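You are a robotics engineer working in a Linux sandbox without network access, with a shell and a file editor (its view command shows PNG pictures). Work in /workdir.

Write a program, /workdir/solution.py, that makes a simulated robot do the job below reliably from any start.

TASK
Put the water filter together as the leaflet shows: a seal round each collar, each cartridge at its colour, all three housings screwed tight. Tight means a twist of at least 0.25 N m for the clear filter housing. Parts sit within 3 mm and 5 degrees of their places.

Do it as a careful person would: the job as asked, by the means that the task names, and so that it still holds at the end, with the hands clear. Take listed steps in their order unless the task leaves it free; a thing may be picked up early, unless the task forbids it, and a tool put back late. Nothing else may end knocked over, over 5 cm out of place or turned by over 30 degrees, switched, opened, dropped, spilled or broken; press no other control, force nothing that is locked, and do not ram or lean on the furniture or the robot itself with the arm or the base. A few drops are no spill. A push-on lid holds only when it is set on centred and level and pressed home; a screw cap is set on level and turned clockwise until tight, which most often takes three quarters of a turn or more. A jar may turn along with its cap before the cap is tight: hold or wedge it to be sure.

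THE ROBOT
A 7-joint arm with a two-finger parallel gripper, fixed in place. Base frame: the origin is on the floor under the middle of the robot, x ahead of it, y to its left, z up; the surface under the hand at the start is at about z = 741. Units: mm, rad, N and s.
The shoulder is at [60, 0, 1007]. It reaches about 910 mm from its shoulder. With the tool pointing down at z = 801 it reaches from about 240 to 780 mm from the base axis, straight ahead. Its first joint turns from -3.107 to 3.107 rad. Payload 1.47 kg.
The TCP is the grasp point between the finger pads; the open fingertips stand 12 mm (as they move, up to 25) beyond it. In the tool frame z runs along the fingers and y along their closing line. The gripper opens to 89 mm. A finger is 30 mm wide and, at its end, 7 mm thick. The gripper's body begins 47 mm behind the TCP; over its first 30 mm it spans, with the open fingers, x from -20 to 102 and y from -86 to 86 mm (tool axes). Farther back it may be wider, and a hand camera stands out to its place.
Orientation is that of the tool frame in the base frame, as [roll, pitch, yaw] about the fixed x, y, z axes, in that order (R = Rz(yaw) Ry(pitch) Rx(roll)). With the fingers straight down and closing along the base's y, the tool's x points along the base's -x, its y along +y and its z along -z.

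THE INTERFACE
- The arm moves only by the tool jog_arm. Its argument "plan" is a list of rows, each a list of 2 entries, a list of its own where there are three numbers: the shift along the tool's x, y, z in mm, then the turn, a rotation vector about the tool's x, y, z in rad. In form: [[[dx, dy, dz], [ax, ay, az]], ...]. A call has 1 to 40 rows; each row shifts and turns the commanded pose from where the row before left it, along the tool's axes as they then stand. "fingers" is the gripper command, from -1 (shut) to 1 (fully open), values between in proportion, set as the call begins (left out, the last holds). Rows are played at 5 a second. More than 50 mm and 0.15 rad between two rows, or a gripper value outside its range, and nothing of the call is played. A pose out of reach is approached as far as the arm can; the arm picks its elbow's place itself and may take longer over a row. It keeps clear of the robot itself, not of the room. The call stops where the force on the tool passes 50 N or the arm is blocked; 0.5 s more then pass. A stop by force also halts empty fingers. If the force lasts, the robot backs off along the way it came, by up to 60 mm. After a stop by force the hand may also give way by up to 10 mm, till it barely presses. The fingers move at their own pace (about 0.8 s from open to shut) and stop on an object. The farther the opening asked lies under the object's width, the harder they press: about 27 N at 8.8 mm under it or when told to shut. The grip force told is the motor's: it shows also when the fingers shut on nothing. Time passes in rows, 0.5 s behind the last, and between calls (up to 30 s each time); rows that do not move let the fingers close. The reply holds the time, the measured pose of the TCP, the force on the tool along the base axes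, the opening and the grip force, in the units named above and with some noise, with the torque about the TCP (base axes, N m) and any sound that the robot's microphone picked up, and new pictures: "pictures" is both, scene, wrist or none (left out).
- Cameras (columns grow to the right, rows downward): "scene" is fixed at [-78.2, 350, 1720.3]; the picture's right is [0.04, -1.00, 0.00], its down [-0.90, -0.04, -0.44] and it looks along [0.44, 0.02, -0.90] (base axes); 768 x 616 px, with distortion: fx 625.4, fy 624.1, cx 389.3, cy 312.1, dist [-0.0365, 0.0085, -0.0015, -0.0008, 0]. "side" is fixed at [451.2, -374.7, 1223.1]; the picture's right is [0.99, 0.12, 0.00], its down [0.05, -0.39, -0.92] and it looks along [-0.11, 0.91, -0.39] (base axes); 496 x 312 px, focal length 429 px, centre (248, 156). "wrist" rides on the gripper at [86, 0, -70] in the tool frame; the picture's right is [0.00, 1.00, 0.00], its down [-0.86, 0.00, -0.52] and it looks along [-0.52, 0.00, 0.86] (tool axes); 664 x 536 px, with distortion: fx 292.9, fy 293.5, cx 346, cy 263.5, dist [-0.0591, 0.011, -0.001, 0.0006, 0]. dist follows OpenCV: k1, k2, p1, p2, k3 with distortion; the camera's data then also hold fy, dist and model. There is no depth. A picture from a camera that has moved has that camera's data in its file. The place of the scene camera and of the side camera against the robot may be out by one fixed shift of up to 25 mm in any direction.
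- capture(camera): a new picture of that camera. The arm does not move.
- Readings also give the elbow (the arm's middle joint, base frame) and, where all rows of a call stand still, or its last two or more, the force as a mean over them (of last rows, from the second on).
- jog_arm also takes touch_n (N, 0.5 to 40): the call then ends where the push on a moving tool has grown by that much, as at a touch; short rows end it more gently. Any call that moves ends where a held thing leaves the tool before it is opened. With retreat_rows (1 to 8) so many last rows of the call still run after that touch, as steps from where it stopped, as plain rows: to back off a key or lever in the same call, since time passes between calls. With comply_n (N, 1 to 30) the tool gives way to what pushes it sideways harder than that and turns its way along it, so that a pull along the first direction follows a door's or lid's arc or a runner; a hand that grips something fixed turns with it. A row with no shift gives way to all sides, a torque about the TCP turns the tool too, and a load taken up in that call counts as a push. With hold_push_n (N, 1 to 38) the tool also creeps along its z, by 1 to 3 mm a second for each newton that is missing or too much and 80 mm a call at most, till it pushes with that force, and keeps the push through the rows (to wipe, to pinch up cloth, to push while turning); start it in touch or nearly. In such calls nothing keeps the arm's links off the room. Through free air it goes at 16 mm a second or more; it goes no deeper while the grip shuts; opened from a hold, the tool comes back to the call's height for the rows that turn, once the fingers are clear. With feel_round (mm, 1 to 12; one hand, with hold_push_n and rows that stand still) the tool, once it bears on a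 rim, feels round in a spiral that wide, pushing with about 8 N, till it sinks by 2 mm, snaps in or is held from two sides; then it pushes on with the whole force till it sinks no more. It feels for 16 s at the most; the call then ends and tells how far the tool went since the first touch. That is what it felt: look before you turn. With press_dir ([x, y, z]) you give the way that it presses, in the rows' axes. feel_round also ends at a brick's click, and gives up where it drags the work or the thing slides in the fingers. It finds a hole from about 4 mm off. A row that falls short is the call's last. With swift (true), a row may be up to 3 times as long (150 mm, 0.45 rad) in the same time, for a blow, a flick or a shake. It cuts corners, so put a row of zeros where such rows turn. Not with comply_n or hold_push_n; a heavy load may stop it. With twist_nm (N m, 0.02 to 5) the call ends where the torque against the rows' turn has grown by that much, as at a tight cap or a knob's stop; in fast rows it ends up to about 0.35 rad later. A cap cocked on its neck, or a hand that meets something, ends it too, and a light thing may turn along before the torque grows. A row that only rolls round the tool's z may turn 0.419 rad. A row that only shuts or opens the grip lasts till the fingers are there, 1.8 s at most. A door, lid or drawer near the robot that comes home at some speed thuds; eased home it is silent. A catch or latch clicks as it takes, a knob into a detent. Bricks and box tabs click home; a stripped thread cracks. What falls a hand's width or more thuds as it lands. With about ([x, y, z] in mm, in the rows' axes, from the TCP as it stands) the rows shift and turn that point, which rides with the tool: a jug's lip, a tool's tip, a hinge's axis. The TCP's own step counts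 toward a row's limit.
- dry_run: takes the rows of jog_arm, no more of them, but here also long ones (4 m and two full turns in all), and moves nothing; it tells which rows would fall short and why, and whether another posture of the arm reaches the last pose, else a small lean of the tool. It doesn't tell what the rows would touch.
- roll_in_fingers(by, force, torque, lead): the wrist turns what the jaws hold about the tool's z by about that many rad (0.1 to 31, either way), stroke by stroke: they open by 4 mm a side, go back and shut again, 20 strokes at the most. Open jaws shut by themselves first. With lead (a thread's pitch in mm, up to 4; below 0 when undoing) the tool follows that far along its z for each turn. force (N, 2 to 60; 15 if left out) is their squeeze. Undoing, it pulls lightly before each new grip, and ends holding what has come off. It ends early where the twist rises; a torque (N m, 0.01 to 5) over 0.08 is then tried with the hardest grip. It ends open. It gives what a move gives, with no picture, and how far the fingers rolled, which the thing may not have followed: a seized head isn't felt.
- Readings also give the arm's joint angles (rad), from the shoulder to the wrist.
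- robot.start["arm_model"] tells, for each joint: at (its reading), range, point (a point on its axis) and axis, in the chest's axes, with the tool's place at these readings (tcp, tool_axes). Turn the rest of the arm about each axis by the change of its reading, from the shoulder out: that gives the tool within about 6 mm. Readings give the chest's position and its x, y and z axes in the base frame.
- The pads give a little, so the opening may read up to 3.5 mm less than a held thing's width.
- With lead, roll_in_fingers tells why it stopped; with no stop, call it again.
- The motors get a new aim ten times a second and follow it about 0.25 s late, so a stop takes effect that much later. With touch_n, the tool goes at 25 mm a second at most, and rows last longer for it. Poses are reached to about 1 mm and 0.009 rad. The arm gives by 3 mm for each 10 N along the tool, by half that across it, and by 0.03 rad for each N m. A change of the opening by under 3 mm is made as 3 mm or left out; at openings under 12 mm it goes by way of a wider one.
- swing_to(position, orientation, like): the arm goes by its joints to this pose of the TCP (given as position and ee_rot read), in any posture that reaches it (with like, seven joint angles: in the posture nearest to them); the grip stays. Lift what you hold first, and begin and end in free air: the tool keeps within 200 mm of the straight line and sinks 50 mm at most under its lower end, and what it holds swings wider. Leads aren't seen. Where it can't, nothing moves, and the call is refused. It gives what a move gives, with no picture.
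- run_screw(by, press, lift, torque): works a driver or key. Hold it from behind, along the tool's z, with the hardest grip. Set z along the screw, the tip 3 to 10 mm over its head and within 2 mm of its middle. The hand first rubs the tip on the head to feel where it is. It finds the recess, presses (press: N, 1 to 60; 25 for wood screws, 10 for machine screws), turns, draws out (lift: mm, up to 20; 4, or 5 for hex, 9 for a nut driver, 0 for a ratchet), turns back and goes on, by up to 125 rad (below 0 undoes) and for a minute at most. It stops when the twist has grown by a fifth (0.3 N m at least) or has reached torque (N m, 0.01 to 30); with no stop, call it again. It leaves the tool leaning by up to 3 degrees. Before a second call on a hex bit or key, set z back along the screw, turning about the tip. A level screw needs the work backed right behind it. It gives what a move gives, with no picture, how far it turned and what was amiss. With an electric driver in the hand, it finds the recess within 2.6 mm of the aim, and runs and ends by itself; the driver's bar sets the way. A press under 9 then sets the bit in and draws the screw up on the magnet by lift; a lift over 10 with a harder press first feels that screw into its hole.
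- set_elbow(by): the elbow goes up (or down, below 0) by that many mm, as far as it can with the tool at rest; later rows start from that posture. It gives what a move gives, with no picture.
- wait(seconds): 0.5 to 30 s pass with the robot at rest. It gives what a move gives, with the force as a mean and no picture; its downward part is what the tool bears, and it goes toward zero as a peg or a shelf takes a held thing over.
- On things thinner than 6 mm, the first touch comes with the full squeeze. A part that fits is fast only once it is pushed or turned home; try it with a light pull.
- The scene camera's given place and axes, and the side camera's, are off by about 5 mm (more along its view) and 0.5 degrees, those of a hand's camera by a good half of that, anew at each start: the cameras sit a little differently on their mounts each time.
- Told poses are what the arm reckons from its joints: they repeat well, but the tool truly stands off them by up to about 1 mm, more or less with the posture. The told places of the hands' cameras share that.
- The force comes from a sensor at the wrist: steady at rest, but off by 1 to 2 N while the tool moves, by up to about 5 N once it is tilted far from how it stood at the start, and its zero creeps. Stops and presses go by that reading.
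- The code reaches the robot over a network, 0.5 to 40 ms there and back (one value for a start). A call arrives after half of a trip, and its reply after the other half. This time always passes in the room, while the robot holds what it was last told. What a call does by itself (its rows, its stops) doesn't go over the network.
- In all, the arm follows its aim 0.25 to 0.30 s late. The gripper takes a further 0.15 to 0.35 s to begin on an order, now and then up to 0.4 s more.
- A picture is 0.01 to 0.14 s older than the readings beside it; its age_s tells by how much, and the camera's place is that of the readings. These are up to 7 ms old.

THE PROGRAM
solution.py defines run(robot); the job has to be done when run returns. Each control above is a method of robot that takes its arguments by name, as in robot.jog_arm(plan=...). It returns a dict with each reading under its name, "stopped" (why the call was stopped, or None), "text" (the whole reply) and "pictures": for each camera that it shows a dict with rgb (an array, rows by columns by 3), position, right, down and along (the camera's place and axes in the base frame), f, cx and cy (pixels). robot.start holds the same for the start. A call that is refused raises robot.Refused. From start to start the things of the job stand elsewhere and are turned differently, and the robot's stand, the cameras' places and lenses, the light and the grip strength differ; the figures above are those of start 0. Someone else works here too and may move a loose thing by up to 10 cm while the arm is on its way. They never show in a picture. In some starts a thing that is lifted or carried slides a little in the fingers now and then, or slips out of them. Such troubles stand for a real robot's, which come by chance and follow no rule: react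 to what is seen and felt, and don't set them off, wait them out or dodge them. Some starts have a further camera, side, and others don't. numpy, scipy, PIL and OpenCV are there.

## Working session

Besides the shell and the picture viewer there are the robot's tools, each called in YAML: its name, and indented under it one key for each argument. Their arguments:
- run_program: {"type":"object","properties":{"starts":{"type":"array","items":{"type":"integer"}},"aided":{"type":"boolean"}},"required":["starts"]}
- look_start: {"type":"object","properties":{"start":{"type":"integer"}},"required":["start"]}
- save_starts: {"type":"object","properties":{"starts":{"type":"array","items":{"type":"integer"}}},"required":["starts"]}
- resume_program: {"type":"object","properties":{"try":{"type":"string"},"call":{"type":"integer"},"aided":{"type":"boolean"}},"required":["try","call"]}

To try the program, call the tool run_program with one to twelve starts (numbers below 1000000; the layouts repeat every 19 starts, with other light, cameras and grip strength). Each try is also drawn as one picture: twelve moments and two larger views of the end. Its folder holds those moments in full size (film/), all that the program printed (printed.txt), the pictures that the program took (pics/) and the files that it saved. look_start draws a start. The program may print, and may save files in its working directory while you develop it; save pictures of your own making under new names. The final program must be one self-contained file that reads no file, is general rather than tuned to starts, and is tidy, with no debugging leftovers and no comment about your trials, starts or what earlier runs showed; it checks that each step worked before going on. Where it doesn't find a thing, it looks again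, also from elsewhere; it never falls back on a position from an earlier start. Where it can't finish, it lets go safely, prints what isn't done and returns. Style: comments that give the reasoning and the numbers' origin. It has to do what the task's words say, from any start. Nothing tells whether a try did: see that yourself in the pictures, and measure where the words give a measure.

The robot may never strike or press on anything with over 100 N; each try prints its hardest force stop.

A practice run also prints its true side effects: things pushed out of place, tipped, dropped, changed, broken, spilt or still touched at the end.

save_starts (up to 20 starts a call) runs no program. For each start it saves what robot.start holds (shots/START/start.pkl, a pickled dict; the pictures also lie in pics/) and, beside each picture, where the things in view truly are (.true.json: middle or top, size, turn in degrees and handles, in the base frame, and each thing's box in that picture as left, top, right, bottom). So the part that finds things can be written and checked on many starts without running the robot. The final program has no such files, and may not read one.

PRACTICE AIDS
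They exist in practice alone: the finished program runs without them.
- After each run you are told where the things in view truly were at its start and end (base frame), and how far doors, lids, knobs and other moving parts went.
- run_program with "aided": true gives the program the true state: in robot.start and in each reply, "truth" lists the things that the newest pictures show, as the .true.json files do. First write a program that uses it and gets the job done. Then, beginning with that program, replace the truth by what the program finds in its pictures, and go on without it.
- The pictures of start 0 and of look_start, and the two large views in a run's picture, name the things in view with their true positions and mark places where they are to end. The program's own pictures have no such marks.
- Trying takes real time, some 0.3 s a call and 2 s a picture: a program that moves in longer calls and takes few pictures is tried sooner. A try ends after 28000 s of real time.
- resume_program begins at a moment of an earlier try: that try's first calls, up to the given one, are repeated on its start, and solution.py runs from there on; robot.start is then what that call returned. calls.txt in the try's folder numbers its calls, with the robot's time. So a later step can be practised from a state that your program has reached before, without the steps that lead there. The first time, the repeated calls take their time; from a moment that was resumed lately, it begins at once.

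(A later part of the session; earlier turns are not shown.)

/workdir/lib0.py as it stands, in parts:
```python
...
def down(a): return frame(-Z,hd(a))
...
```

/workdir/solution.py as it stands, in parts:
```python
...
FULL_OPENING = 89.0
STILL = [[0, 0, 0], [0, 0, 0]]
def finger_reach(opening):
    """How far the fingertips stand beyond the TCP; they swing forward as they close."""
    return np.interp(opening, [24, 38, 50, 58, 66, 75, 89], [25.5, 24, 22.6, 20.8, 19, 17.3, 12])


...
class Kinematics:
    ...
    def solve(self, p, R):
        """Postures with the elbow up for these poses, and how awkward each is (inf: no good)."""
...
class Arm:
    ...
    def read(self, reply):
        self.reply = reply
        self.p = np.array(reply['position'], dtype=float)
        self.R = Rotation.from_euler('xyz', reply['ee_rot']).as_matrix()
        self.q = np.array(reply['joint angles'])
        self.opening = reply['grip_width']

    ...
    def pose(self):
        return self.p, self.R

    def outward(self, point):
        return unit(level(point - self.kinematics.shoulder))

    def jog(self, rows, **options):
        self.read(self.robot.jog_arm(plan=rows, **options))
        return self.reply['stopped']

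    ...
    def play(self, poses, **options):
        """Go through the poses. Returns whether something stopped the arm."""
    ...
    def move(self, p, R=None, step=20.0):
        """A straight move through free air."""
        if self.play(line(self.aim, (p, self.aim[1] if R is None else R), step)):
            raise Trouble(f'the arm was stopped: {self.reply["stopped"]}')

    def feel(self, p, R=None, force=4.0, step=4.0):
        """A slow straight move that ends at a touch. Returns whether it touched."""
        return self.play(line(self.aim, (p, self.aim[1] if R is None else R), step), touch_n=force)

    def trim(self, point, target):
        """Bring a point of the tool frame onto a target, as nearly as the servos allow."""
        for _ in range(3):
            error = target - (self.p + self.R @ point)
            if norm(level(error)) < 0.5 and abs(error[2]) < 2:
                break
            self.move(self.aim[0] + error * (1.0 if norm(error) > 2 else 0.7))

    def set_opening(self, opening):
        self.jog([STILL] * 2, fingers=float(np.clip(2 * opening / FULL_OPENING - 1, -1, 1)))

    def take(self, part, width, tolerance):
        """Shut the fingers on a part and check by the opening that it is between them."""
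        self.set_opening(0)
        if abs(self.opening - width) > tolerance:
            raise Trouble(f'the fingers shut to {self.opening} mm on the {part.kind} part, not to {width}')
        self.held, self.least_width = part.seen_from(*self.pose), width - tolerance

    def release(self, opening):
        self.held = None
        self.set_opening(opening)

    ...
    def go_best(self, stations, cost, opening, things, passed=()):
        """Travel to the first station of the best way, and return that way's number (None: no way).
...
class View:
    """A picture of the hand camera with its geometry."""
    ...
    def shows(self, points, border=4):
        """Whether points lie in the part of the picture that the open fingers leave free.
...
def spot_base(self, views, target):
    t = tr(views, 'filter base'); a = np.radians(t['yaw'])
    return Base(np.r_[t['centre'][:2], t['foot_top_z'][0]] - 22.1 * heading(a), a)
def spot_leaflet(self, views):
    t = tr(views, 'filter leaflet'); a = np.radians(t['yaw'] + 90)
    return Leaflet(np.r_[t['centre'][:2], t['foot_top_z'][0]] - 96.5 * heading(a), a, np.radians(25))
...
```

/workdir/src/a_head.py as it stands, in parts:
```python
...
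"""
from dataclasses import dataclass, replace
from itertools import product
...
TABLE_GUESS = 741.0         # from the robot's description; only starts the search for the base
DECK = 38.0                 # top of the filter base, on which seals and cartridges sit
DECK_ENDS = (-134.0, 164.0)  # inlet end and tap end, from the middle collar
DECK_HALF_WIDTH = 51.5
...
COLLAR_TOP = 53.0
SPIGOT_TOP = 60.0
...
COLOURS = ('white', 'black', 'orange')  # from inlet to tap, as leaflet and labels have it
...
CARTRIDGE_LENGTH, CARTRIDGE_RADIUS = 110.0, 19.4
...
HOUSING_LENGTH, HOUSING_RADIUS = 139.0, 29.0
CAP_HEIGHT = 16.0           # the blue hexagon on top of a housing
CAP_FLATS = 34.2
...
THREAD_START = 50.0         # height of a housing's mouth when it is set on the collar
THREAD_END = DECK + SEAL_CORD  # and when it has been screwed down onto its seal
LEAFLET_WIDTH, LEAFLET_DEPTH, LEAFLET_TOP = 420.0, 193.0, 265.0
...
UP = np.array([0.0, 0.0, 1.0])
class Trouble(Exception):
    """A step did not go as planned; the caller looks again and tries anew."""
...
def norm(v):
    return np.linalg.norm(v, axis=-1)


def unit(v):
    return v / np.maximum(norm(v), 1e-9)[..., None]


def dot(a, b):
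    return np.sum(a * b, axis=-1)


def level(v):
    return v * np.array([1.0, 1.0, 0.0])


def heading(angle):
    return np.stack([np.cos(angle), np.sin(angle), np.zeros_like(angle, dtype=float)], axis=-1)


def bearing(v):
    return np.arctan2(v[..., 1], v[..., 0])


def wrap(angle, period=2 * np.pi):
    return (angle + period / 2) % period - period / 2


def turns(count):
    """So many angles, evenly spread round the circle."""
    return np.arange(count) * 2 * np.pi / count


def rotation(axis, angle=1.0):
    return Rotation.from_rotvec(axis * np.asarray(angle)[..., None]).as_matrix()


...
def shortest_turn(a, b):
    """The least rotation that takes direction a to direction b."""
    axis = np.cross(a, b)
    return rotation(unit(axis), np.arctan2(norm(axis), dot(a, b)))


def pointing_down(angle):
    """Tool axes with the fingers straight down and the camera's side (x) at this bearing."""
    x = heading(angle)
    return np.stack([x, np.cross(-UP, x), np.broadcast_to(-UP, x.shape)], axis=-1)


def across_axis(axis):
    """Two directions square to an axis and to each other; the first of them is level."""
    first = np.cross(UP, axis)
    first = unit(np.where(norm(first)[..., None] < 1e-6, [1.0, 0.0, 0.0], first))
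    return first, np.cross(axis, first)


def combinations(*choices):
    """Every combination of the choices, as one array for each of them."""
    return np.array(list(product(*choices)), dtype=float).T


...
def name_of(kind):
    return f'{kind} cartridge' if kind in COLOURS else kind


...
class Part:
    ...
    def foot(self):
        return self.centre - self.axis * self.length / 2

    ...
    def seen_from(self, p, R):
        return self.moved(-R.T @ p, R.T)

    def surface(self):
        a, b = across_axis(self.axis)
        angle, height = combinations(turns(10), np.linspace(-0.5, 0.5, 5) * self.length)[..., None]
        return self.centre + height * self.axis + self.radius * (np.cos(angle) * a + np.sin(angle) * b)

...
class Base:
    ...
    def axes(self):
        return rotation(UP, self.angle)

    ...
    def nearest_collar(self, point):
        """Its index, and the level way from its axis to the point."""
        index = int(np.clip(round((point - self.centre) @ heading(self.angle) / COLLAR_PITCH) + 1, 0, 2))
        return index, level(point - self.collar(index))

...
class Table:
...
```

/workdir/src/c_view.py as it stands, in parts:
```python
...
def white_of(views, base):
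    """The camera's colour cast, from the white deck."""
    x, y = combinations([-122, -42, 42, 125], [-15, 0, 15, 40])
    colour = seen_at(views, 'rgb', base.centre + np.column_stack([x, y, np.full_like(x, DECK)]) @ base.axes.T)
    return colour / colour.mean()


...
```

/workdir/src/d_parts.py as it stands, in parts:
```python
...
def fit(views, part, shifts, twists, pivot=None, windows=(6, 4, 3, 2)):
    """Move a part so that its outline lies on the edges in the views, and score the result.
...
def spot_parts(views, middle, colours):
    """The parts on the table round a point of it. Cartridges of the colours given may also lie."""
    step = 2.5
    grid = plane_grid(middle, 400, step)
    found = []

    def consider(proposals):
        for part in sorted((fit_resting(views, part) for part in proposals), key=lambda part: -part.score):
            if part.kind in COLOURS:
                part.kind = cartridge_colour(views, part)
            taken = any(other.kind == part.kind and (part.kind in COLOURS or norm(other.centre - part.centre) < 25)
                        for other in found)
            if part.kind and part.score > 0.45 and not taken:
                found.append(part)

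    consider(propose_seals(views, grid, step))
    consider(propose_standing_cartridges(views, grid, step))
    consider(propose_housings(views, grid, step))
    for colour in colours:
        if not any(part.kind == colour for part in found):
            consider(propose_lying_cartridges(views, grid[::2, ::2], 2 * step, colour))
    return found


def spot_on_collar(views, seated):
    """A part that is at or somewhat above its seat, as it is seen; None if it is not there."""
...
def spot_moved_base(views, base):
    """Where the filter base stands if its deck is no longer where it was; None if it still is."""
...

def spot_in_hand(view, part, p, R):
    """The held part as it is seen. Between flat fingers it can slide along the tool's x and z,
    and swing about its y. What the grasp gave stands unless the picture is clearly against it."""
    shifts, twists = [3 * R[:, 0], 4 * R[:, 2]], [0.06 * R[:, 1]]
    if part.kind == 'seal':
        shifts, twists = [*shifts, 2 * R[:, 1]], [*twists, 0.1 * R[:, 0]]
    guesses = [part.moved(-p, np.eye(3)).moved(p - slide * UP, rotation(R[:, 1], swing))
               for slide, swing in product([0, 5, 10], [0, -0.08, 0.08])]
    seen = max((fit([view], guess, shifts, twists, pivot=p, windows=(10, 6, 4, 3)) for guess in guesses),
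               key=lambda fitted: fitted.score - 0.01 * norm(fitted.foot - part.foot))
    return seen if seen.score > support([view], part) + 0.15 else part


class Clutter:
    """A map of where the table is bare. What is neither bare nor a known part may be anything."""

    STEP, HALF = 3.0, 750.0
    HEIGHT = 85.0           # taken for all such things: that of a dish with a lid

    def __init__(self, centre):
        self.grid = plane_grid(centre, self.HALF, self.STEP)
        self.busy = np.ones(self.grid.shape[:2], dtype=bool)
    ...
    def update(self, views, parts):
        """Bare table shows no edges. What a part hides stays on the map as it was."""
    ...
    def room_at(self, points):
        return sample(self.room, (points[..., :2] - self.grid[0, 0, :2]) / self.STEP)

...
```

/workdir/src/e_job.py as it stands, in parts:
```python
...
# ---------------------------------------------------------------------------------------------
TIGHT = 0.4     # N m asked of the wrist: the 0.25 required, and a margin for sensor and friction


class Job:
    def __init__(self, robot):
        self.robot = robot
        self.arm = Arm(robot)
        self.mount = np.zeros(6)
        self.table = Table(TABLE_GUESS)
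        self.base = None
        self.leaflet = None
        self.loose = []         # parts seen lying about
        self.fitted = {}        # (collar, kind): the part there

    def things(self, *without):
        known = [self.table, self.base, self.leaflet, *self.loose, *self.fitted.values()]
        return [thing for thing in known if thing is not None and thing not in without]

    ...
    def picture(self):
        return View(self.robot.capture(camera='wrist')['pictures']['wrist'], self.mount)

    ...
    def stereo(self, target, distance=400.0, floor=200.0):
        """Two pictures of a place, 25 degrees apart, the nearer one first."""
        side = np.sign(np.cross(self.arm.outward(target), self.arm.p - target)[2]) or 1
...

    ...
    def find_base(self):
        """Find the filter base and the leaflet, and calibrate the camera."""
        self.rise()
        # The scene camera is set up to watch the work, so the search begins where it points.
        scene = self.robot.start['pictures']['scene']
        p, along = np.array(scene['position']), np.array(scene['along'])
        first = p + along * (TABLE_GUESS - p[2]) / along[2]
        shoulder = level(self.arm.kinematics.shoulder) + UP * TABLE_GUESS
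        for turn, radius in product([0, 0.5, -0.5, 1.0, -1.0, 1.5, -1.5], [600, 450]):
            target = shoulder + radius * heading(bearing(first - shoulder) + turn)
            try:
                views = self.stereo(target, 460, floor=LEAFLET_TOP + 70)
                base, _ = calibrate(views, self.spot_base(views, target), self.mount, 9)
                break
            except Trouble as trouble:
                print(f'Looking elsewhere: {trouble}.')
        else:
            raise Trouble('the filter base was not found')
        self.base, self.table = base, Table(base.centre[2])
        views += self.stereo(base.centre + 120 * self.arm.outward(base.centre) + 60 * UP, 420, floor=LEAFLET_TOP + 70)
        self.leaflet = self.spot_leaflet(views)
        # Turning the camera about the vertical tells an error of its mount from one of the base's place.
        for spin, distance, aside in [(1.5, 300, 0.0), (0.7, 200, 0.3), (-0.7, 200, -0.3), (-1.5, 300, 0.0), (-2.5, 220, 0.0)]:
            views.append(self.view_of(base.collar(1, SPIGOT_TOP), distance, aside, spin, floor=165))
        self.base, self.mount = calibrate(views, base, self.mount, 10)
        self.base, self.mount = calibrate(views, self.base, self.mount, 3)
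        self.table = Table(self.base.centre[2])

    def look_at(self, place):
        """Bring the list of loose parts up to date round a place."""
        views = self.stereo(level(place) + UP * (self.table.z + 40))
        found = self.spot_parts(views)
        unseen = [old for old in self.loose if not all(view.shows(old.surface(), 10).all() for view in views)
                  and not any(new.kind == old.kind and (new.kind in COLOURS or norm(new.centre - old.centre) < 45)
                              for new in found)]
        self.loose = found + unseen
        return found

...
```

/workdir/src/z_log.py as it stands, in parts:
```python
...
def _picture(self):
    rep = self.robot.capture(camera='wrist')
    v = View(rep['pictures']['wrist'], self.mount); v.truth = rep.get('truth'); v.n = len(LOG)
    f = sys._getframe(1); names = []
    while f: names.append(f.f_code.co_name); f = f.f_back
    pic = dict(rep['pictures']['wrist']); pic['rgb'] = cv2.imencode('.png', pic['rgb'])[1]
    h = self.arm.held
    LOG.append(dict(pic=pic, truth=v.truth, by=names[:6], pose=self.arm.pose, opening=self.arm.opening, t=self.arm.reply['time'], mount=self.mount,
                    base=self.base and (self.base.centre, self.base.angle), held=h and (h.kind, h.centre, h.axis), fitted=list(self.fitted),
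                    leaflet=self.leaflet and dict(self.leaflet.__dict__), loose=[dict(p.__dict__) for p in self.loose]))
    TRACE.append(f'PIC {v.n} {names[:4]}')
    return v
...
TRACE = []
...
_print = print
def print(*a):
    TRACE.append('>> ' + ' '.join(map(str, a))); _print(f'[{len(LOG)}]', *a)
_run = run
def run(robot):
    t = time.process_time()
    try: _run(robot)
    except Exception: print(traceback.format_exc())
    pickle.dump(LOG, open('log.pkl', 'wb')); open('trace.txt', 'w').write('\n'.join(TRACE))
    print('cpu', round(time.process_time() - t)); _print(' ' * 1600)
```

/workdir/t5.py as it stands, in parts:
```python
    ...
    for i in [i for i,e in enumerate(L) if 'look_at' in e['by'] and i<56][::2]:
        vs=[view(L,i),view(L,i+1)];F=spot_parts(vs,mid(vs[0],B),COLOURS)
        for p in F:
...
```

View /workdir/v/a.png

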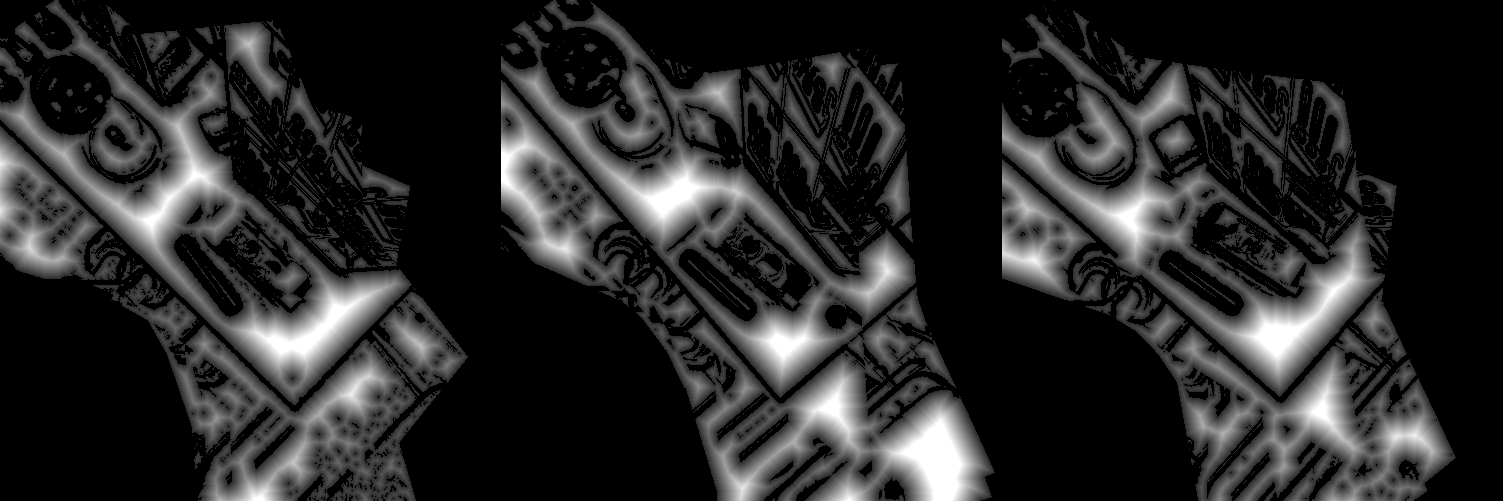

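```bash
cd /workdir && python3 - <<'E'
s=open('src/d_parts.py').read()
i=s.index('def spot_in_hand');j=s.index('class Clutter')
s=s[:i]+'''def spot_in_hand(view, part, p, R):
    """The held part as it is seen, given where the grasp put it and the tool's pose.

    Its weight may have slid it straight down. Between flat fingers it can also shift and swing in
    their plane, but one picture tells that less well, so it has to be clearly the better fit.
    """
    def best_fit(swings, shifts, twists):
        guesses = [part.moved(-p, np.eye(3)).moved(p - slide * UP, rotation(R[:, 1], swing))
                   for slide, swing in product([0, 5, 10, 15], swings)]
        return max((fit([view], guess, shifts, twists, pivot=p, windows=(10, 6, 4, 3)) for guess in guesses),
                   key=lambda fitted: fitted.score - 0.01 * norm(fitted.foot - part.foot))

    slid = best_fit([0], np.diag([0.2, 0.2, 4]), [])
    sideways = [0.1 * R[:, 0]] if part.kind == 'seal' else []
    swung = best_fit([0, -0.08, 0.08], [3 * R[:, 0], R[:, 1], 4 * R[:, 2]], [0.06 * R[:, 1], *sideways])
    if swung.score > max(0.6, slid.score + 0.15):
        return swung
    return replace(part, centre=level(part.centre) + UP * slid.centre[2]) if slid.score > 0.5 else part


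'''+s[j:]
s=s.replace("""    def consider(proposals):
        for part in sorted((fit_resting(views, part) for part in proposals), key=lambda part: -part.score):
""","""    def consider(proposals, least=0.45):
        for part in sorted((fit_resting(views, part) for part in proposals), key=lambda part: -part.score):
            if part.score < least or views[0].base.distance(part.surface()).min() < -6:
                continue
""").replace("if part.kind and part.score > 0.45 and not taken:","if part.kind and not taken:").replace("2 * step, colour))","2 * step, colour), least=0.66)")
open('src/d_parts.py','w').write(s)

s=open('src/e_job.py').read()
head=s[:s.index('    def look_at(self')]
head=head.replace("""TIGHT = 0.4     # N m asked of the wrist: the 0.25 required, and a margin for sensor and friction
""","""TIGHT = 0.42    # N m at the wrist: the 0.25 asked for, and a margin for the sensor and for friction
# The TCP over a housing's mouth when the fingers have its hexagon, their tips just off its shoulder.
CAP_GRIP = HOUSING_LENGTH - CAP_HEIGHT + finger_reach(CAP_FLATS) + 1
CAP_OPENING = 54.0  # clears the hexagon's corners (39.5 mm) by 7 mm a side
""").replace("""        self.table = Table(TABLE_GUESS)
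        self.base = None
        self.leaflet = None
        self.loose = []         # parts seen lying about
        self.fitted = {}        # (collar, kind): the part there
""","""        self.white = np.ones(3)
        self.table = Table(TABLE_GUESS)
        self.base = self.leaflet = self.clutter = None
        self.views = []         # the last two pictures of the table
        self.loose = []         # parts seen lying about
        self.fitted = {}        # (collar, kind): the part seen there
        self.tight = set()      # collars whose housing was felt to be tight
        self.on_table = []      # points known to be on the table, as things were seen resting there
        self.bad_grasps = []    # poses that did not work, so that the next try is another
""").replace("self.leaflet, *self.loose","self.leaflet, self.clutter, *self.loose")
head=head.replace("""        return View(self.robot.capture(camera='wrist')['pictures']['wrist'], self.mount)""","""        picture = self.robot.capture(camera='wrist')['pictures']['wrist']
        return View(picture, self.mount, self.white, self.base, holding=self.arm.held is not None)""")
head=head.replace("self.spot_base(views, target)","spot_base(views, target)").replace("self.spot_leaflet(views)","spot_leaflet(views, self.table.z)")
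head=head.replace("self.base, self.table = base, Table(base.centre[2])","self.base, self.table, self.white = base, Table(base.centre[2]), white_of(views, base)")
head=head.replace("""        views += self.stereo(base.centre + 120 * self.arm.outward(base.centre) + 60 * UP, 420, floor=LEAFLET_TOP + 70)
        self.leaflet = spot_leaflet(views, self.table.z)
""","""        for turn in (0, 1.2, -1.2):
            behind = base.centre + 130 * heading(bearing(self.arm.outward(base.centre)) + turn) + 60 * UP
            views += self.stereo(behind, 420, floor=LEAFLET_TOP + 70)
            self.leaflet = spot_leaflet(views, self.table.z)
            if self.leaflet:
                break
""").replace("""        self.table = Table(self.base.centre[2])
""","""        self.table, self.clutter = Table(self.base.centre[2]), Clutter(self.base.centre)
        self.on_table += [self.base.centre + self.base.axes @ [x, y, 0]
                          for x, y in product(DECK_ENDS, [-DECK_HALF_WIDTH, DECK_HALF_WIDTH])]
""")
open('src/e_job.py','w').write(head+'''    def follow_base(self, views):
        """Take note if the filter base has been moved, with all that is on it. Returns whether it has."""
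        moved = spot_moved_base(views, self.base)
        if moved:
            print('The filter base has been moved.')
            self.base = moved
            self.fitted = {place: moved.seated(*place) for place in self.fitted}
            for view in views:
                view.base = moved
        return moved is not None

    def is_fitted(self, part):
        collar, offset = self.base.nearest_collar(part.centre)
        return (collar, part.kind) in self.fitted and norm(offset) < 5

    def look_at(self, place, wanted=None):
        """Bring the loose parts and the map up to date round a place. Returns the parts seen."""
        middle = level(place) + UP * self.table.z
        views = self.views = self.stereo(middle + 40 * UP)
        found = [part for part in spot_parts(views, middle, [wanted] * (wanted in COLOURS)) if not self.is_fitted(part)]

        def outdated(old):
            return (all(view.shows(old.surface(), 30).all() for view in views) and norm(old.centre - middle) < 220
                    or any(new.kind == old.kind and (new.kind in COLOURS or norm(new.centre - old.centre) < 50)
                           for new in found))

        self.loose = found + [old for old in self.loose if not outdated(old)]
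        self.on_table += [part.centre for part in found if part.score > 0.6]
        self.clutter.update(views, [*self.loose, *self.fitted.values()])
        return found

    def places_to_look(self):
        """Places that between them show the table round the base, the nearer ones first."""
        along, across, _ = self.base.axes.T
        if across @ self.arm.outward(self.base.centre) < 0:
            along, across = -along, -across
        return [self.base.centre + a * along + b * across for a, b in
                [(-270, 80), (-230, -130), (230, -150), (270, 40), (0, -180), (0, 80), (-460, -30), (450, -70)]]

    def survey(self):
        """Look round until all nine parts have been seen, so that the hand can keep off them."""
        for place in self.places_to_look():
            with suppress(Trouble):
                self.look_at(place)
            if len(self.loose) >= 9:
                return

    def find(self, kind):
        """A loose part of this kind, just seen.

        One that slipped is looked for first, then the nearest, which clears the way to the rest.
        """
        def remoteness(part):
            return norm(level(part.centre - self.arm.kinematics.shoulder)) + 300 * part.lying

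        lost, self.arm.lost = self.arm.lost, None
        known = [lost] * (lost is not None) + sorted(self.loose, key=remoteness)
        for place in [part.centre for part in known if part.kind == kind] + self.places_to_look():
            with suppress(Trouble):
                for _ in range(2):
                    found = [part for part in self.look_at(place, kind) if part.kind == kind]
                    if not found:
                        break
                    part = min(found, key=lambda part: norm(level(part.centre - place)))
                    if norm(level(part.centre - place)) < 110:
                        return part
                    place = part.centre     # it is near the pictures' edge: look straight at it
        raise Trouble(f'no loose {name_of(kind)} is to be seen')

    def inspect(self, collar, kind):
        """Look whether a part is on its collar. Returns it as seen, seated or not, or None."""
        views = self.stereo(self.base.seated(collar, kind).top, 260, floor=170)
        if self.follow_base(views):
            views = self.stereo(self.base.seated(collar, kind).top, 260, floor=170)
        seated = self.base.seated(collar, kind)
        part = spot_on_collar(views, seated)
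        # A seal caught on the rim leans by 16 degrees or more, and a cartridge on the rim stands
        # 15 mm high. A housing counts as set on from the collar's top downwards.
        rise = COLLAR_TOP - THREAD_END + 5 if kind == 'housing' else 6
        self.fitted.pop((collar, kind), None)
        if (part and part.tilt < np.radians(8) and part.centre[2] - seated.centre[2] < rise
                and norm(level(part.centre - seated.centre)) < (7 if kind == 'housing' else 3.5)):
            self.fitted[collar, kind] = part
            self.loose = [other for other in self.loose if not self.is_fitted(other)]
        return part

    # Taking hold ------------------------------------------------------------------------------
    def approach(self, part, p, R, cost, opening, back, lift):
        """Choose one of the grasps (p, R), stop `back` mm short of it, and look at the part once more.

        Returns the part and the grasp as that look corrects them, or None if no grasp can be had.
        """
        arm = self.arm
        for bad_p, bad_R in self.bad_grasps:
            cost = cost + 4 * np.exp(-norm(p - bad_p) / 25 - norm(R[:, :, 0] - bad_R[:, 0]))
        stations = [(p - back * R[:, :, 2], R), (p, R), (p + lift * UP, R)]
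        way = arm.go_best(stations, cost, opening, self.things(part), passed=[part])
        if way is None:
            return None
        view = self.picture()
        seen = fit_resting([view], part, windows=(8, 6, 4, 3))
        if seen.score < 0.45 or norm(seen.centre - part.centre) > 7:
            raise Trouble(f'the {part.name} is not where it was seen')
        seen = fit_resting([*self.views, view], seen, windows=(3, 3, 2))
        turn = shortest_turn(part.axis, seen.axis) if part.lying else np.eye(3)
        if part.kind == 'housing' and not part.lying:
            turn = rotation(UP, wrap(seen.corner - part.corner, np.pi / 3))
        grasp = seen.centre + turn @ (p[way] - part.centre), turn @ R[way]
        self.bad_grasps.append(grasp)
        arm.set_opening(opening)
        arm.move(grasp[0] - back * grasp[1][:, 2], grasp[1])
        return seen, *grasp

    def lift(self, part, seen, width):
        self.arm.take(seen, width, 5.5)
        self.bad_grasps.clear()
        self.loose.remove(part)
        self.arm.move(self.arm.aim[0] + 25 * UP, step=8)

    def grasp(self, part, p, R, cost, opening, width, back, lift):
        """Take a cartridge or housing by one of the grasps and lift it. Returns False if none can be had."""
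        chosen = self.approach(part, p, R, cost, opening, back, lift)
        if chosen is None:
            return False
        seen, p, _ = chosen
        if self.arm.feel(p, step=5) and norm(self.arm.p - p) > 4:
            raise Trouble(f'the hand met something on its way to the {part.name}')
        self.arm.trim(np.zeros(3), level(p) + UP * self.arm.p[2])
        self.lift(part, seen, width)
        return True

    def pick_seal(self, seal):
        """Pinch the seal's cord, one finger inside the ring and one outside: so it stays round."""
        arm = self.arm
        angle, side = combinations(turns(24), [-1, 1])
        R = pointing_down(angle)
        spoke = side[:, None] * R[:, :, 1]
        spoke = unit(spoke - UP * (spoke @ seal.axis)[:, None] / seal.axis[2])
        # The flat inner finger meets the ring with its edges, 20 mm from the centre, and the outer
        # one at 29 mm. So the TCP belongs at 24.5 mm, and the opening will read about 8.5 mm.
        p = seal.centre + 24.5 * spoke + UP * (finger_reach(24) + 7)
        chosen = self.approach(seal, p, R, np.zeros(len(p)), 24, 55, 40)
        if chosen is None:
            raise Trouble('the seal is out of reach')
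        seen, p, _ = chosen
        if arm.feel(p, step=5):
            raise Trouble('the hand met something on its way to the seal')
        arm.trim(np.zeros(3), p)
        # The cord is only 4 mm thick, so feel for what it lies on and pinch just above that.
        if arm.feel(arm.aim[0] - 14 * UP, force=2, step=1):
            arm.move(arm.aim[0] + 0.8 * UP)
        self.lift(seal, seen, 8.5)

    def pick_standing(self, part, lift):
        """Take a standing part round the top of its body, with the tool leaning if it is far off."""
        angle, lean = combinations(turns(24), np.radians([0, -12, 12, -24, 24, -36, 36, 45]))
        R = pointing_down(bearing(self.arm.outward(part.centre)) + angle) @ rotation(np.array([0.0, 1.0, 0.0]), lean)
        # Held at its very end, a part swings in the fingers; 15 mm down, the pads' whole length bears.
        p = np.tile(part.top - (15 if part.kind in COLOURS else CAP_HEIGHT + 8) * part.axis, (len(R), 1))
        return self.grasp(part, p, R, 2 * abs(lean), 2 * part.radius + 22, 2 * part.radius, 75, lift)

    @staticmethod
    def cap_grasps(housing):
        """The six ways to take a standing housing by two flats of its hexagon."""
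        return np.tile(housing.foot + UP * CAP_GRIP, (6, 1)), pointing_down(housing.corner + turns(6))

    def pick_lying(self, part, leans):
        """Take a lying part round its body, the tool leaning towards its top by one of these angles."""
        lean, shift, roll, flip = combinations(np.radians(leans), [22, 10, -2, -18], np.radians([0, -12, 12]), [0, np.pi])
        R = (rotation(part.axis, roll) @ rotation(np.cross(UP, part.axis), lean)
             @ pointing_down(bearing(part.axis) + flip))
        # The fingertips reach half the radius past the axis: enough to hold, and clear of the table.
        width = 2 * part.radius
        p = part.centre + shift[:, None] * part.axis - (finger_reach(width) - part.radius / 2) * R[:, :, 2]
        cost = 2 * abs(lean - lean[0]) + 3 * abs(roll) + abs(shift - (22 if min(leans) > 0 else 5)) / 20
        return self.grasp(part, p, R, cost, width + 16, width, 75, 40)

    # Setting down -----------------------------------------------------------------------------
    def free_spots(self, radius):
        """The best places for a part of this footprint, and what speaks against each.

        A table is convex, so whatever lies between things that rest on it is on the table too.
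        """
        spots = self.clutter.grid[::8, ::8].reshape(-1, 3)
        room = np.min([self.clutter.room_at(spots)] + [thing.distance(spots + 25 * UP) for thing in
                                                       self.things(self.table, self.clutter)], axis=0) - radius
        spots, room = spots[room > 8], room[room > 8]
        hull = cv2.convexHull(np.float32(self.on_table)[:, :2].copy())
        inside = np.array([cv2.pointPolygonTest(hull, tuple(spot[:2]), True) for spot in spots])
        distance = norm(level(spots - self.arm.kinematics.shoulder))
        cost = (norm(level(spots - self.arm.p)) / 150 + 4 * np.exp(-room / 20) + np.exp(-inside / 25)
                + abs(distance - 510) / 100)
        # Between these distances from the shoulder the tool can lean either way.
        best = [index for index in np.argsort(cost) if inside[index] > -5 and 330 < distance[index] < 660][:40]
        return spots[best], cost[best]

    def set_down(self, upright):
        """Stand the held part on a free spot of the table, or lay it there with its top towards the robot."""
        arm, held = self.arm, self.arm.held
        spots, spot_cost = self.free_spots(held.radius if upright else 0.4 * held.length)
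        if not len(spots):
            raise Trouble(f'there is no room to set the {held.name} down')
        axis = arm.R @ held.axis
        spots, spot_cost, angle = np.repeat(spots, 18, axis=0), np.repeat(spot_cost, 18), np.tile(turns(18), len(spots))
        R = rotation(UP, angle) @ shortest_turn(axis, UP if upright else unit(level(axis))) @ arm.R
        p = spots + UP * (held.length / 2 if upright else held.radius) - R @ held.centre
        cost = spot_cost + 3 * dot(R @ held.axis, arm.outward(spots))
        opening = arm.opening + 18
        away = p - 60 * R[:, :, 2] + 20 * UP
        way = arm.go_best([(p + 35 * UP, R), (p + 5 * UP, R), (away, R)], cost, opening, self.things())
        if way is None:
            raise Trouble(f'no free spot for the {held.name} is within reach')
        if arm.feel(p[way] + 16 * UP, force=4) or not arm.feel(p[way] - 20 * UP, force=3, step=1.5):
            raise Trouble(f'the {held.name} did not come to rest on the table')
        self.loose.append(held.moved(*arm.pose))
        arm.release(opening)
        arm.move(away[way], step=10)

    def fetch(self, kind):
        """Get a cartridge into the hand by its top, or a housing by its hexagon.

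        One that lies is first stood on the table. For that the tool must lean towards the part's
        top, so that it still points downwards once the part is upright. Where the arm does not
        reach so far, the part is first brought nearer.
        """
        for _ in range(4):
            part = self.find(kind)
            if part.lying:
                # A cartridge is the same at both ends, so the nearer one is made its top.
                if kind in COLOURS and part.axis @ self.arm.outward(part.centre) > 0:
                    part.axis = -part.axis
                upright = self.pick_lying(part, [25, 32, 18])
                held = upright or self.pick_lying(part, [0, -12, -24, -32, 12])
            elif kind in COLOURS:
                if self.pick_standing(part, lift=100):
                    return
                held = upright = False
            else:
                if self.grasp(part, *self.cap_grasps(part), np.zeros(6), CAP_OPENING, CAP_FLATS, 50, 30):
                    return
                held = upright = self.pick_standing(part, lift=50)
            if not held:
                raise Trouble(f'the {part.name} is out of reach')
            self.set_down(upright)
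        raise Trouble(f'the {name_of(kind)} does not stay upright')

    # Fitting ----------------------------------------------------------------------------------
    def upright_tool(self, angles):
        """The tool's axes with the held part upright, turned about the vertical by these angles."""
        return rotation(UP, angles) @ shortest_turn(self.arm.R @ self.arm.held.axis, UP) @ self.arm.R

    def carry_to_collar(self, stations, cost, opening, *without):
        """Bring the held part over a collar, and see there whether it has slid or the base has moved."""
        arm = self.arm
        way = arm.go_best(stations, cost, opening, self.things(self.clutter, *without), passed=[self.clutter])
        if way is None:
            raise Trouble('the collar is out of reach')
        view = self.picture()
        if self.follow_base([view]):
            raise Trouble('the collar is not where it was')
        part = replace(arm.held.moved(*arm.pose), corner=0.0)
        part.corner = np.arctan2(*[arm.R[:, 0] @ direction for direction in across_axis(part.axis)[::-1]])
        arm.held = spot_in_hand(view, part, *arm.pose).seen_from(*arm.pose)
        return way

    def lower_onto(self, collar, start, seat, depth):
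        """Lower the held part's foot from one height to `depth` under another, on a collar's axis.

        If it catches above that seat, try a little to the sides, first along the tool's x, where
        the fingers do not centre it.
        """
        arm = self.arm
        x, y = unit(level(arm.R[:, 0])), unit(level(arm.R[:, 1]))
        for aside in (0 * x, 2.5 * x, -2.5 * x, 2.5 * y, -2.5 * y, 5 * x, -5 * x):
            arm.trim(arm.held.foot, self.base.collar(collar, start) + aside)
            arm.feel(arm.aim[0] - (start - seat + depth) * UP, force=3.5, step=2)
            height = arm.held.moved(*arm.pose).foot[2] - self.table.z
            if height < seat:
                return
            arm.move(arm.aim[0] + max(start - height, 3) * UP, step=5)
            start = max(start, height + 3)
        raise Trouble(f'the {arm.held.name} does not go on')

    def fit_seal(self, collar):
        arm = self.arm
        seal = self.find('seal')
        nearest, offset = self.base.nearest_collar(seal.centre)
        if norm(offset) < 14 and (nearest, 'seal') not in self.fitted:
            return self.centre_seal(seal, nearest, offset)
        self.pick_seal(seal)
        over = self.base.collar(collar, SPIGOT_TOP + 9)
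        R = pointing_down(turns(36))
        p = over - R @ arm.held.centre
        self.carry_to_collar([(p + 20 * UP, R), (p, R)], np.zeros(36), 15)
        arm.trim(arm.held.centre, over)
        # The inner finger lands on the collar's rim. Let go there, the seal drops round the collar.
        arm.feel(arm.aim[0] - 19 * UP, force=2, step=1.5)
        arm.release(15)
        arm.move(arm.aim[0] + 50 * UP, step=10)

    def centre_seal(self, seal, collar, offset):
        """Nudge a seal that hangs on a collar's rim to the middle, where it drops: the fingers go
        down on either side of the collar and close to a little under the seal's diameter."""
        arm = self.arm
        opening, closed = 87.0, 2 * seal.radius - 2
        R = pointing_down(bearing(offset) + turns(2))
        p = np.tile(self.base.collar(collar, DECK + 2 + finger_reach(closed)), (2, 1))
        way = arm.go_best([(p + 50 * UP, R), (p, R)], np.zeros(2), opening, self.things(seal, *self.fitted.values()))
        if way is None or arm.feel(p[way], step=3):
            raise Trouble('the fingers do not get round the seal on the collar')
        for width in (72, closed, 72):
            arm.set_opening(width)
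        arm.move(p[way] + 50 * UP, step=10)
        self.inspect(collar, 'seal')

    def fit_cartridge(self, collar):
        arm = self.arm
        self.fetch(COLOURS[collar])
        opening = 2 * CARTRIDGE_RADIUS + 15
        R = self.upright_tool(turns(36))
        p = self.base.collar(collar, DECK) - R @ arm.held.foot
        self.carry_to_collar([(p + 55 * UP, R), (p, R), (p - 50 * R[:, :, 2], R)], np.zeros(36), opening)
        arm.move(arm.aim[0], self.upright_tool(0.0))
        # It slides over the spigot without force; 7 mm under the collar's rim, it can only be inside.
        self.lower_onto(collar, SPIGOT_TOP + 10, COLLAR_TOP - 7, depth=18)
        arm.release(opening)
        arm.move(arm.aim[0] - 50 * arm.R[:, 2], step=10)

    def fit_housing(self, collar):
        if (collar, 'housing') in self.fitted:
            self.take_cap_again(collar)
        else:
            self.set_housing_on(collar)
        self.screw(collar)

    def set_housing_on(self, collar):
        arm = self.arm
        self.fetch('housing')
        # The mouth has to pass over the cartridge. If the arm does not reach that high so far out,
        # the housing goes on leaning towards the robot, for which its bore leaves 11 mm of play.
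        top = DECK + CARTRIDGE_LENGTH
        angle, lean = combinations(turns(24), np.radians([0, 3, 6]))
        upright = self.upright_tool(angle)
        leaning = rotation(np.cross(arm.outward(self.base.collar(collar)), UP), lean) @ upright
        stations = [(self.base.collar(collar, height) - R @ arm.held.foot, R)
                    for height, R in [(top + 22, leaning), (SPIGOT_TOP + 5, upright)]]
        # Beginning with the last joint far back leaves it most of a turn for the first stroke.
        cost = 10 * lean + 0.3 * arm.kinematics.solve(*stations[1])[0][:, 6]
        R = upright[self.carry_to_collar(stations, cost, CAP_OPENING)]
        self.lower_onto(collar, top + 10, top - 10, depth=5)
        low = self.base.collar(collar, SPIGOT_TOP + 5)
        if arm.feel(low - R @ arm.held.foot, R, step=5):
            raise Trouble('the housing caught on the cartridge')
        arm.trim(arm.held.foot, low)
        if not arm.feel(arm.aim[0] - 28 * UP, force=5, step=1.5):
            raise Trouble('the housing did not meet the collar')
        self.fitted[collar, 'housing'] = arm.held.moved(*arm.pose)
        arm.held = None

    def take_cap_again(self, collar):
        housing = self.fitted[collar, 'housing']
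        p, R = self.cap_grasps(housing)
        way = self.arm.go_best([(p + 40 * UP, R), (p, R)], np.zeros(6), CAP_OPENING, self.things(housing), [housing])
        if way is None:
            raise Trouble('the housing on the collar is out of reach')
        self.arm.set_opening(CAP_OPENING)
        self.grip_cap(p[way])

    def grip_cap(self, p):
        """Go down over the hexagon of a housing that stands on its collar, and shut on it."""
        arm = self.arm
        arm.trim(np.zeros(3), level(p) + UP * arm.p[2])
        arm.feel(arm.aim[0] + UP * (p[2] - arm.p[2]), step=3)
        arm.set_opening(0)
        if abs(arm.opening - CAP_FLATS) > 6.5:
            raise Trouble('the fingers missed the hexagon')

    def screw(self, collar):
        """Turn the gripped housing clockwise, stroke by stroke, until the wrist feels it tight.

        The thread has a pitch of 3 mm, so it takes about 2.7 turns down to the seal. A stroke goes
        as far as the last joint does; a light push lets the hand follow the thread.
        """
        arm = self.arm
        step = 0.14
        for _ in range(8):
            rows = int(np.clip((arm.kinematics.high[6] - 0.3 - arm.q[6]) / step, 1, 40))
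            stopped = arm.jog([[[0, 0, 0], [0, 0, step]]] * rows, hold_push_n=5, twist_nm=0.3)
            tight = stopped and self.tighten()
            arm.release(CAP_OPENING)
            arm.aim = arm.pose
            height = min(arm.p[2] - self.table.z, THREAD_START + 3 + CAP_GRIP)
            p, angle = self.base.collar(collar, height), bearing(arm.R[:, 0])
            if tight:
                self.tight.add(collar)
                return arm.move(p + 30 * UP, step=10)
            # Come back, clear of the shoulder, by a whole number of the hexagon's sides.
            back = np.pi / 3 * int((arm.q[6] - arm.kinematics.low[6] - 0.2) / (np.pi / 3))
            if arm.play([(p + 8 * UP, pointing_down(angle + back * share)) for share in np.linspace(0, 1, 40)]):
                raise Trouble('the hand was stopped while it turned back')
            self.grip_cap(p)
        raise Trouble('the housing does not get tight')

    def tighten(self):
        """Turn on in small steps until the twist, read at rest, shows the housing tight.

        The wrist gives 0.03 rad for each N m, so a step adds 0.2 N m at the most.
        """
        for _ in range(25):
            if self.arm.reply['torque'][2] > TIGHT:
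                return True
            self.arm.jog([[[0, 0, 0], [0, 0, 0.006]], STILL])
        return False

    # The whole ---------------------------------------------------------------------------------
    def recover(self):
        """Get the hand empty and clear after a step that failed."""
        arm = self.arm
        arm.aim = arm.pose
        if arm.held:
            part = arm.held.moved(*arm.pose)
            collar, offset = self.base.nearest_collar(part.foot)
            # A housing that is already over its cartridge cannot fall: it is simply let go.
            if not (part.kind == 'housing' and norm(offset) < 8 and part.foot[2] < self.table.z + CARTRIDGE_LENGTH):
                with suppress(Trouble):
                    arm.move(arm.p + 20 * UP, step=10)
                    return self.set_down(upright=not part.lying)
        with suppress(Trouble):
            if arm.held:
                arm.feel(level(arm.p) + UP * self.table.z, step=3)
        arm.release(min(FULL_OPENING, arm.opening + 16))
        with suppress(Trouble):
            arm.feel(arm.aim[0] - 60 * arm.R[:, 2], force=10, step=5)

    def is_done(self, collar, kind):
        return (collar, kind) in self.fitted and (kind != 'housing' or collar in self.tight)

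    def complete(self, collar, kind, fit_part):
        """Fit one part and look at the result, again and again if need be. Returns whether it sits."""
        for _ in range(7):
            if self.is_done(collar, kind):
                break
            try:
                if abs(self.arm.q[2]) > 0.9:
                    self.rise()
                fit_part(collar)
            except (Trouble, self.robot.Refused) as trouble:
                print(f'Collar {collar + 1}, {name_of(kind)}: {trouble}.')
                self.recover()
            with suppress(Trouble):
                part = self.inspect(collar, kind)
                if part and (collar, kind) not in self.fitted:
                    print(f'Collar {collar + 1}: the {part.name} does not sit right.')
                    self.arm.lost = part
        return self.is_done(collar, kind)

    def steps(self):
        """The leaflet's order: all seals, then all cartridges, then all housings."""
        return [(collar, kind, fit_part)
                for kinds, fit_part in [(['seal'] * 3, self.fit_seal), (COLOURS, self.fit_cartridge),
                                        (['housing'] * 3, self.fit_housing)]
                for collar, kind in enumerate(kinds)]

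    def run(self):
        try:
            self.find_base()
            self.survey()
            for step in self.steps():
                if not self.complete(*step):
                    break
        except (Trouble, self.robot.Refused) as trouble:
            print(f'Giving up: {trouble}.')
            self.recover()
        with suppress(Trouble):
            self.rise()
        missing = [f'{name_of(kind)} on collar {collar + 1}' for collar, kind, _ in self.steps()
                   if not self.is_done(collar, kind)]
        print('Not done: ' + ', '.join(missing) + '.' if missing else 'The filter is put together and tight.')


def run(robot):
    Job(robot).run()
''')
s=open('src/a_head.py').read().replace("from dataclasses","from contextlib import suppress\nfrom dataclasses");open('src/a_head.py','w').write(s)
s=open('src/z_log.py').read()
s=s.replace("v = View(rep['pictures']['wrist'], self.mount);","v = View(rep['pictures']['wrist'], self.mount, self.white, self.base, holding=self.arm.held is not None);")
s=s.replace("_run = run\n","""_ti = Trouble.__init__
def _tinit(self, *a): _ti(self, *a); TRACE.append(f'!! {a}')
Trouble.__init__ = _tinit
_sih = spot_in_hand
def spot_in_hand(view, part, p, R):
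    g = _sih(view, part, p, R)
    t = view.truth and min(view.truth, key=lambda t: norm(t['centre'] - part.centre))
    m = f"hand {part.kind} seen {g.centre - part.centre} tilt {np.degrees(g.tilt):.0f} true {t and (t['centre'] - part.centre, t['tilt'])}"
    print(m) if norm(g.centre - part.centre) > 2.5 or (t and norm(t['centre'] - part.centre) > 2.5) else TRACE.append(m)
    return g
_ins = Job.inspect
def _inspect(self, collar, kind):
    p = _ins(self, collar, kind)
    TRACE.append(f"inspect {collar} {kind} {p and (p.centre - self.base.seated(collar, kind).centre, round(np.degrees(p.tilt)), round(p.score, 2))}")
    if not p: print('inspect: none', collar, kind)
    return p
Job.inspect = _inspect
_tg = Job.tighten
TQ = []
def _tighten(self):
    r = _tg(self); TQ.append(self.arm.reply['torque'][2]); return r
Job.tighten = _tighten
_run = run
""").replace("print('cpu', round(time.process_time() - t)); _print(' ' * 1600)","print('twists', TQ)")
open('src/z_log.py','w').write(s)
E
cat > build.sh <<'E'
cd /workdir; cat src/[a-e]_*.py > final.py; if [ "$1" = final ]; then cp final.py solution.py; else cat final.py src/z_log.py > solution.py; fi; python3 -c "import solution"; python3 -m pyflakes final.py 2>/dev/null; true
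E
bash build.sh; sed -i 's/,COLOURS)$/,[])/' t5.py; python3 t5.py | grep -o "| hand.*" | tail -15
```

```text
| hand 0.75 1.00 [ 0.    0.   -1.28] [0.88 0.35 0.8 ]
| hand 0.68 1.00 [ 0.    0.   -1.59] [ 0.41 -0.16 -0.5 ]
| hand 0.67 1.00 [ 0.    0.   -1.28] [ 0.12 -0.27  0.1 ]
| hand 0.88 1.00 [0.   0.   0.77] [-0.25 -0.85 -0.28]
| hand 0.88 1.00 [0.   0.   0.18] [-0.05  0.06 -0.77]
| hand 0.83 1.00 [0.   0.   0.73] [-1.    0.33 -0.97]
| hand 0.54 1.00 [ 0.    0.   -1.47] [-0.   -0.67 -0.01]
| hand 0.44 1.00 [ 0.   0.  -1.1] [ 0.52 -0.03  0.2 ]
| hand 0.75 1.00 [ 0.    0.   -6.57] [-0.47 -0.68 -4.7 ]
| hand 0.85 1.00 [0.  0.  0.8] [ 0.43 -0.02  0.33]
| hand 0.85 1.00 [ 0.    0.   -0.12] [0.7  0.03 0.02]
| hand 0.77 1.00 [0.   0.   0.13] [-0.43 -0.45  0.28]
| hand 0.48 1.00 [ 0.    0.   -1.61] [-1.32 -0.76 -0.11]
| hand 0.60 1.00 [ 0.    0.   -1.49] [-0.64 -0.43 -0.1 ]
| hand 0.69 1.00 [ 0.    0.   -1.27] [-0.21 -0.36 -0.1 ]
```

run_program:
  starts: [3,13,6]
  aided: true

```text
start 3: the program ran to its end; ended at 352 s after 233 calls; force stops 0; side effects: none; picture: runs/017_start3/film.png
truly, at the start (base frame, mm): water filter base middle [582.0, 339.0, 802.0], turned -42.0 degrees; red seal ring middle [398.0, 312.0, 753.0], turned -41.0 degrees; white filter cartridge middle [728.0, 98.0, 794.0], turned -151.0 degrees; red seal ring middle [462.0, 256.0, 753.0], turned -41.0 degrees; black filter cartridge middle [647.0, 85.0, 794.0], turned -148.0 degrees; red seal ring middle [526.0, 200.0, 753.0], turned -41.0 degrees; orange filter cartridge middle [820.0, 161.0, 794.0], turned -93.0 degrees; clear filter housing middle [331.0, 431.0, 768.0], turned 42.0 degrees; clear filter housing middle [342.0, 564.0, 768.0], turned 150.0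 degrees; clear filter housing middle [453.0, 663.0, 768.0], turned -18.0 degrees; seal rest middle [462.0, 256.0, 745.0], turned -41.0 degrees
truly, at the end (base frame, mm): water filter base middle [582.0, 339.0, 802.0], turned -42.0 degrees; red seal ring middle [502.0, 411.0, 779.0], turned -92.0 degrees; white filter cartridge middle [728.0, 98.0, 794.0], turned -151.0 degrees; red seal ring middle [566.0, 353.0, 779.0], turned -132.0 degrees; black filter cartridge middle [647.0, 85.0, 794.0], turned -148.0 degrees; red seal ring middle [629.0, 298.0, 787.0], turned -121.0 degrees; orange filter cartridge middle [820.0, 161.0, 794.0], turned -93.0 degrees; clear filter housing middle [331.0, 431.0, 768.0], turned 42.0 degrees; clear filter housing middle [342.0, 564.0, 768.0], turned 150.0 degrees; clear filter housing middle [453.0, 663.0, 768.0], turned -18.0 degrees; seal rest middle [462.0, 256.0, 745.0], turned -41.0 degrees
[33] hand seal seen [0. 0. 0.] tilt 0 true (array([10.1,  2.9, -6. ]), 16)
[35] Collar 3: the seal does not sit right.
[41] Collar 3: the seal does not sit right.
[47] Collar 3: the seal does not sit right.
[53] Collar 3: the seal does not sit right.
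[59] Collar 3: the seal does not sit right.
[62] Collar 3, seal: the arm fell short of its aim.
[64] Collar 3: the seal does not sit right.
[70] Collar 3: the seal does not sit right.
[70] Not done: seal on collar 3, white cartridge on collar 1, black cartridge on collar 2, orange cartridge on collar 3, housing on collar 1, housing on collar 2, housing on collar 3.
[70] twists []

start 13: the program ran to its end; ended at 586 s after 358 calls; force stops 0; side effects: none; picture: runs/017_start13/film.png
truly, at the start (base frame, mm): water filter base middle [575.0, 322.0, 812.0], turned -44.0 degrees; red seal ring middle [378.0, 334.0, 763.0], turned -51.0 degrees; white filter cartridge middle [583.0, 107.0, 804.0], turned 119.0 degrees; red seal ring middle [431.0, 268.0, 763.0], turned -51.0 degrees; black filter cartridge middle [684.0, 91.0, 804.0], turned 151.0 degrees; red seal ring middle [484.0, 201.0, 763.0], turned -51.0 degrees; orange filter cartridge middle [681.0, 355.0, 804.0], turned -140.0 degrees; clear filter housing middle [228.0, 395.0, 778.0], turned 167.0 degrees; clear filter housing middle [323.0, 500.0, 778.0], turned -37.0 degrees; clear filter housing middle [512.0, 690.0, 778.0], turned 19.0 degrees; seal rest middle [431.0, 268.0, 755.0], turned -51.0 degrees
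truly, at the end (base frame, mm): water filter base middle [575.0, 322.0, 812.0], turned -44.0 degrees; red seal ring middle [560.0, 338.0, 789.0], turned -52.0 degrees; white filter cartridge middle [498.0, 398.0, 842.0], turned -141.0 degrees; red seal ring middle [499.0, 398.0, 789.0], turned -25.0 degrees; black filter cartridge middle [559.0, 339.0, 842.0], turned -169.0 degrees; red seal ring middle [620.0, 278.0, 789.0], turned -176.0 degrees; orange filter cartridge middle [620.0, 280.0, 842.0], turned 131.0 degrees; clear filter housing middle [285.0, 430.0, 819.0], turned 151.0 degrees; clear filter housing middle [383.0, 548.0, 778.0], turned -166.0 degrees; clear filter housing middle [512.0, 690.0, 778.0], turned 19.0 degrees; seal rest middle [431.0, 268.0, 755.0], turned -51.0 degrees
[54] Collar 1, housing: no free spot for the housing is within reach.
[56] inspect: none 0 housing
[59] Collar 1, housing: no free spot for the housing is within reach.
[61] inspect: none 0 housing
[64] Collar 1, housing: no free spot for the housing is within reach.
[66] inspect: none 0 housing
[72] Collar 1, housing: the fingers shut to 39.9 mm on the housing, not to 34.2 mm.
[74] inspect: none 0 housing
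[77] Collar 1, housing: the fingers shut to 39.9 mm on the housing, not to 34.2 mm.
[79] inspect: none 0 housing
[82] Collar 1, housing: the fingers shut to 39.9 mm on the housing, not to 34.2 mm.
[84] inspect: none 0 housing
[87] Collar 1, housing: the fingers shut to 39.9 mm on the housing, not to 34.2 mm.
[89] inspect: none 0 housing
[89] Not done: housing on collar 1, housing on collar 2, housing on collar 3.
[89] twists []

start 6: the program ran to its end; ended at 315 s after 198 calls; force stops 0; side effects: none; picture: runs/017_start6/film.png
truly, at the start (base frame, mm): water filter base middle [563.0, 410.0, 797.0], turned 147.0 degrees; red seal ring middle [354.0, 352.0, 748.0], turned -34.0 degrees; white filter cartridge middle [557.0, 151.0, 789.0], turned -42.0 degrees; red seal ring middle [424.0, 304.0, 748.0], turned -34.0 degrees; black filter cartridge middle [648.0, 51.0, 789.0], turned -15.0 degrees; red seal ring middle [494.0, 256.0, 748.0], turned -34.0 degrees; orange filter cartridge middle [747.0, 216.0, 789.0], turned 96.0 degrees; clear filter housing middle [252.0, 409.0, 763.0], turned -122.0 degrees; clear filter housing middle [291.0, 548.0, 763.0], turned -20.0 degrees; clear filter housing middle [387.0, 681.0, 763.0], turned 30.0 degrees; seal rest middle [424.0, 304.0, 740.0], turned -34.0 degrees; clear sweets lid middle [132.0, 698.0, 775.0], turned -41.0 degrees
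truly, at the end (base frame, mm): water filter base middle [563.0, 410.0, 797.0], turned 147.0 degrees; red seal ring middle [653.0, 351.0, 774.0], turned 116.0 degrees; white filter cartridge middle [557.0, 151.0, 789.0], turned -42.0 degrees; red seal ring middle [581.0, 399.0, 782.0], turned 132.0 degrees; black filter cartridge middle [648.0, 51.0, 789.0], turned -15.0 degrees; red seal ring middle [494.0, 256.0, 748.0], turned -34.0 degrees; orange filter cartridge middle [747.0, 216.0, 789.0], turned 96.0 degrees; clear filter housing middle [252.0, 409.0, 763.0], turned -122.0 degrees; clear filter housing middle [291.0, 548.0, 763.0], turned -20.0 degrees; clear filter housing middle [387.0, 681.0, 763.0], turned 30.0 degrees; seal rest middle [424.0, 304.0, 740.0], turned -34.0 degrees
[27] Collar 2: the seal does not sit right.
[33] Collar 2: the seal does not sit right.
[39] Collar 2: the seal does not sit right.
[45] Collar 2: the seal does not sit right.
[51] Collar 2: the seal does not sit right.
[57] Collar 2: the seal does not sit right.
[60] Collar 2, seal: the arm fell short of its aim.
[62] Collar 2: the seal does not sit right.
[62] Not done: seal on collar 2, seal on collar 3, white cartridge on collar 1, black cartridge on collar 2, orange cartridge on collar 3, housing on collar 1, housing on collar 2, housing on collar 3.
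[62] twists []
```

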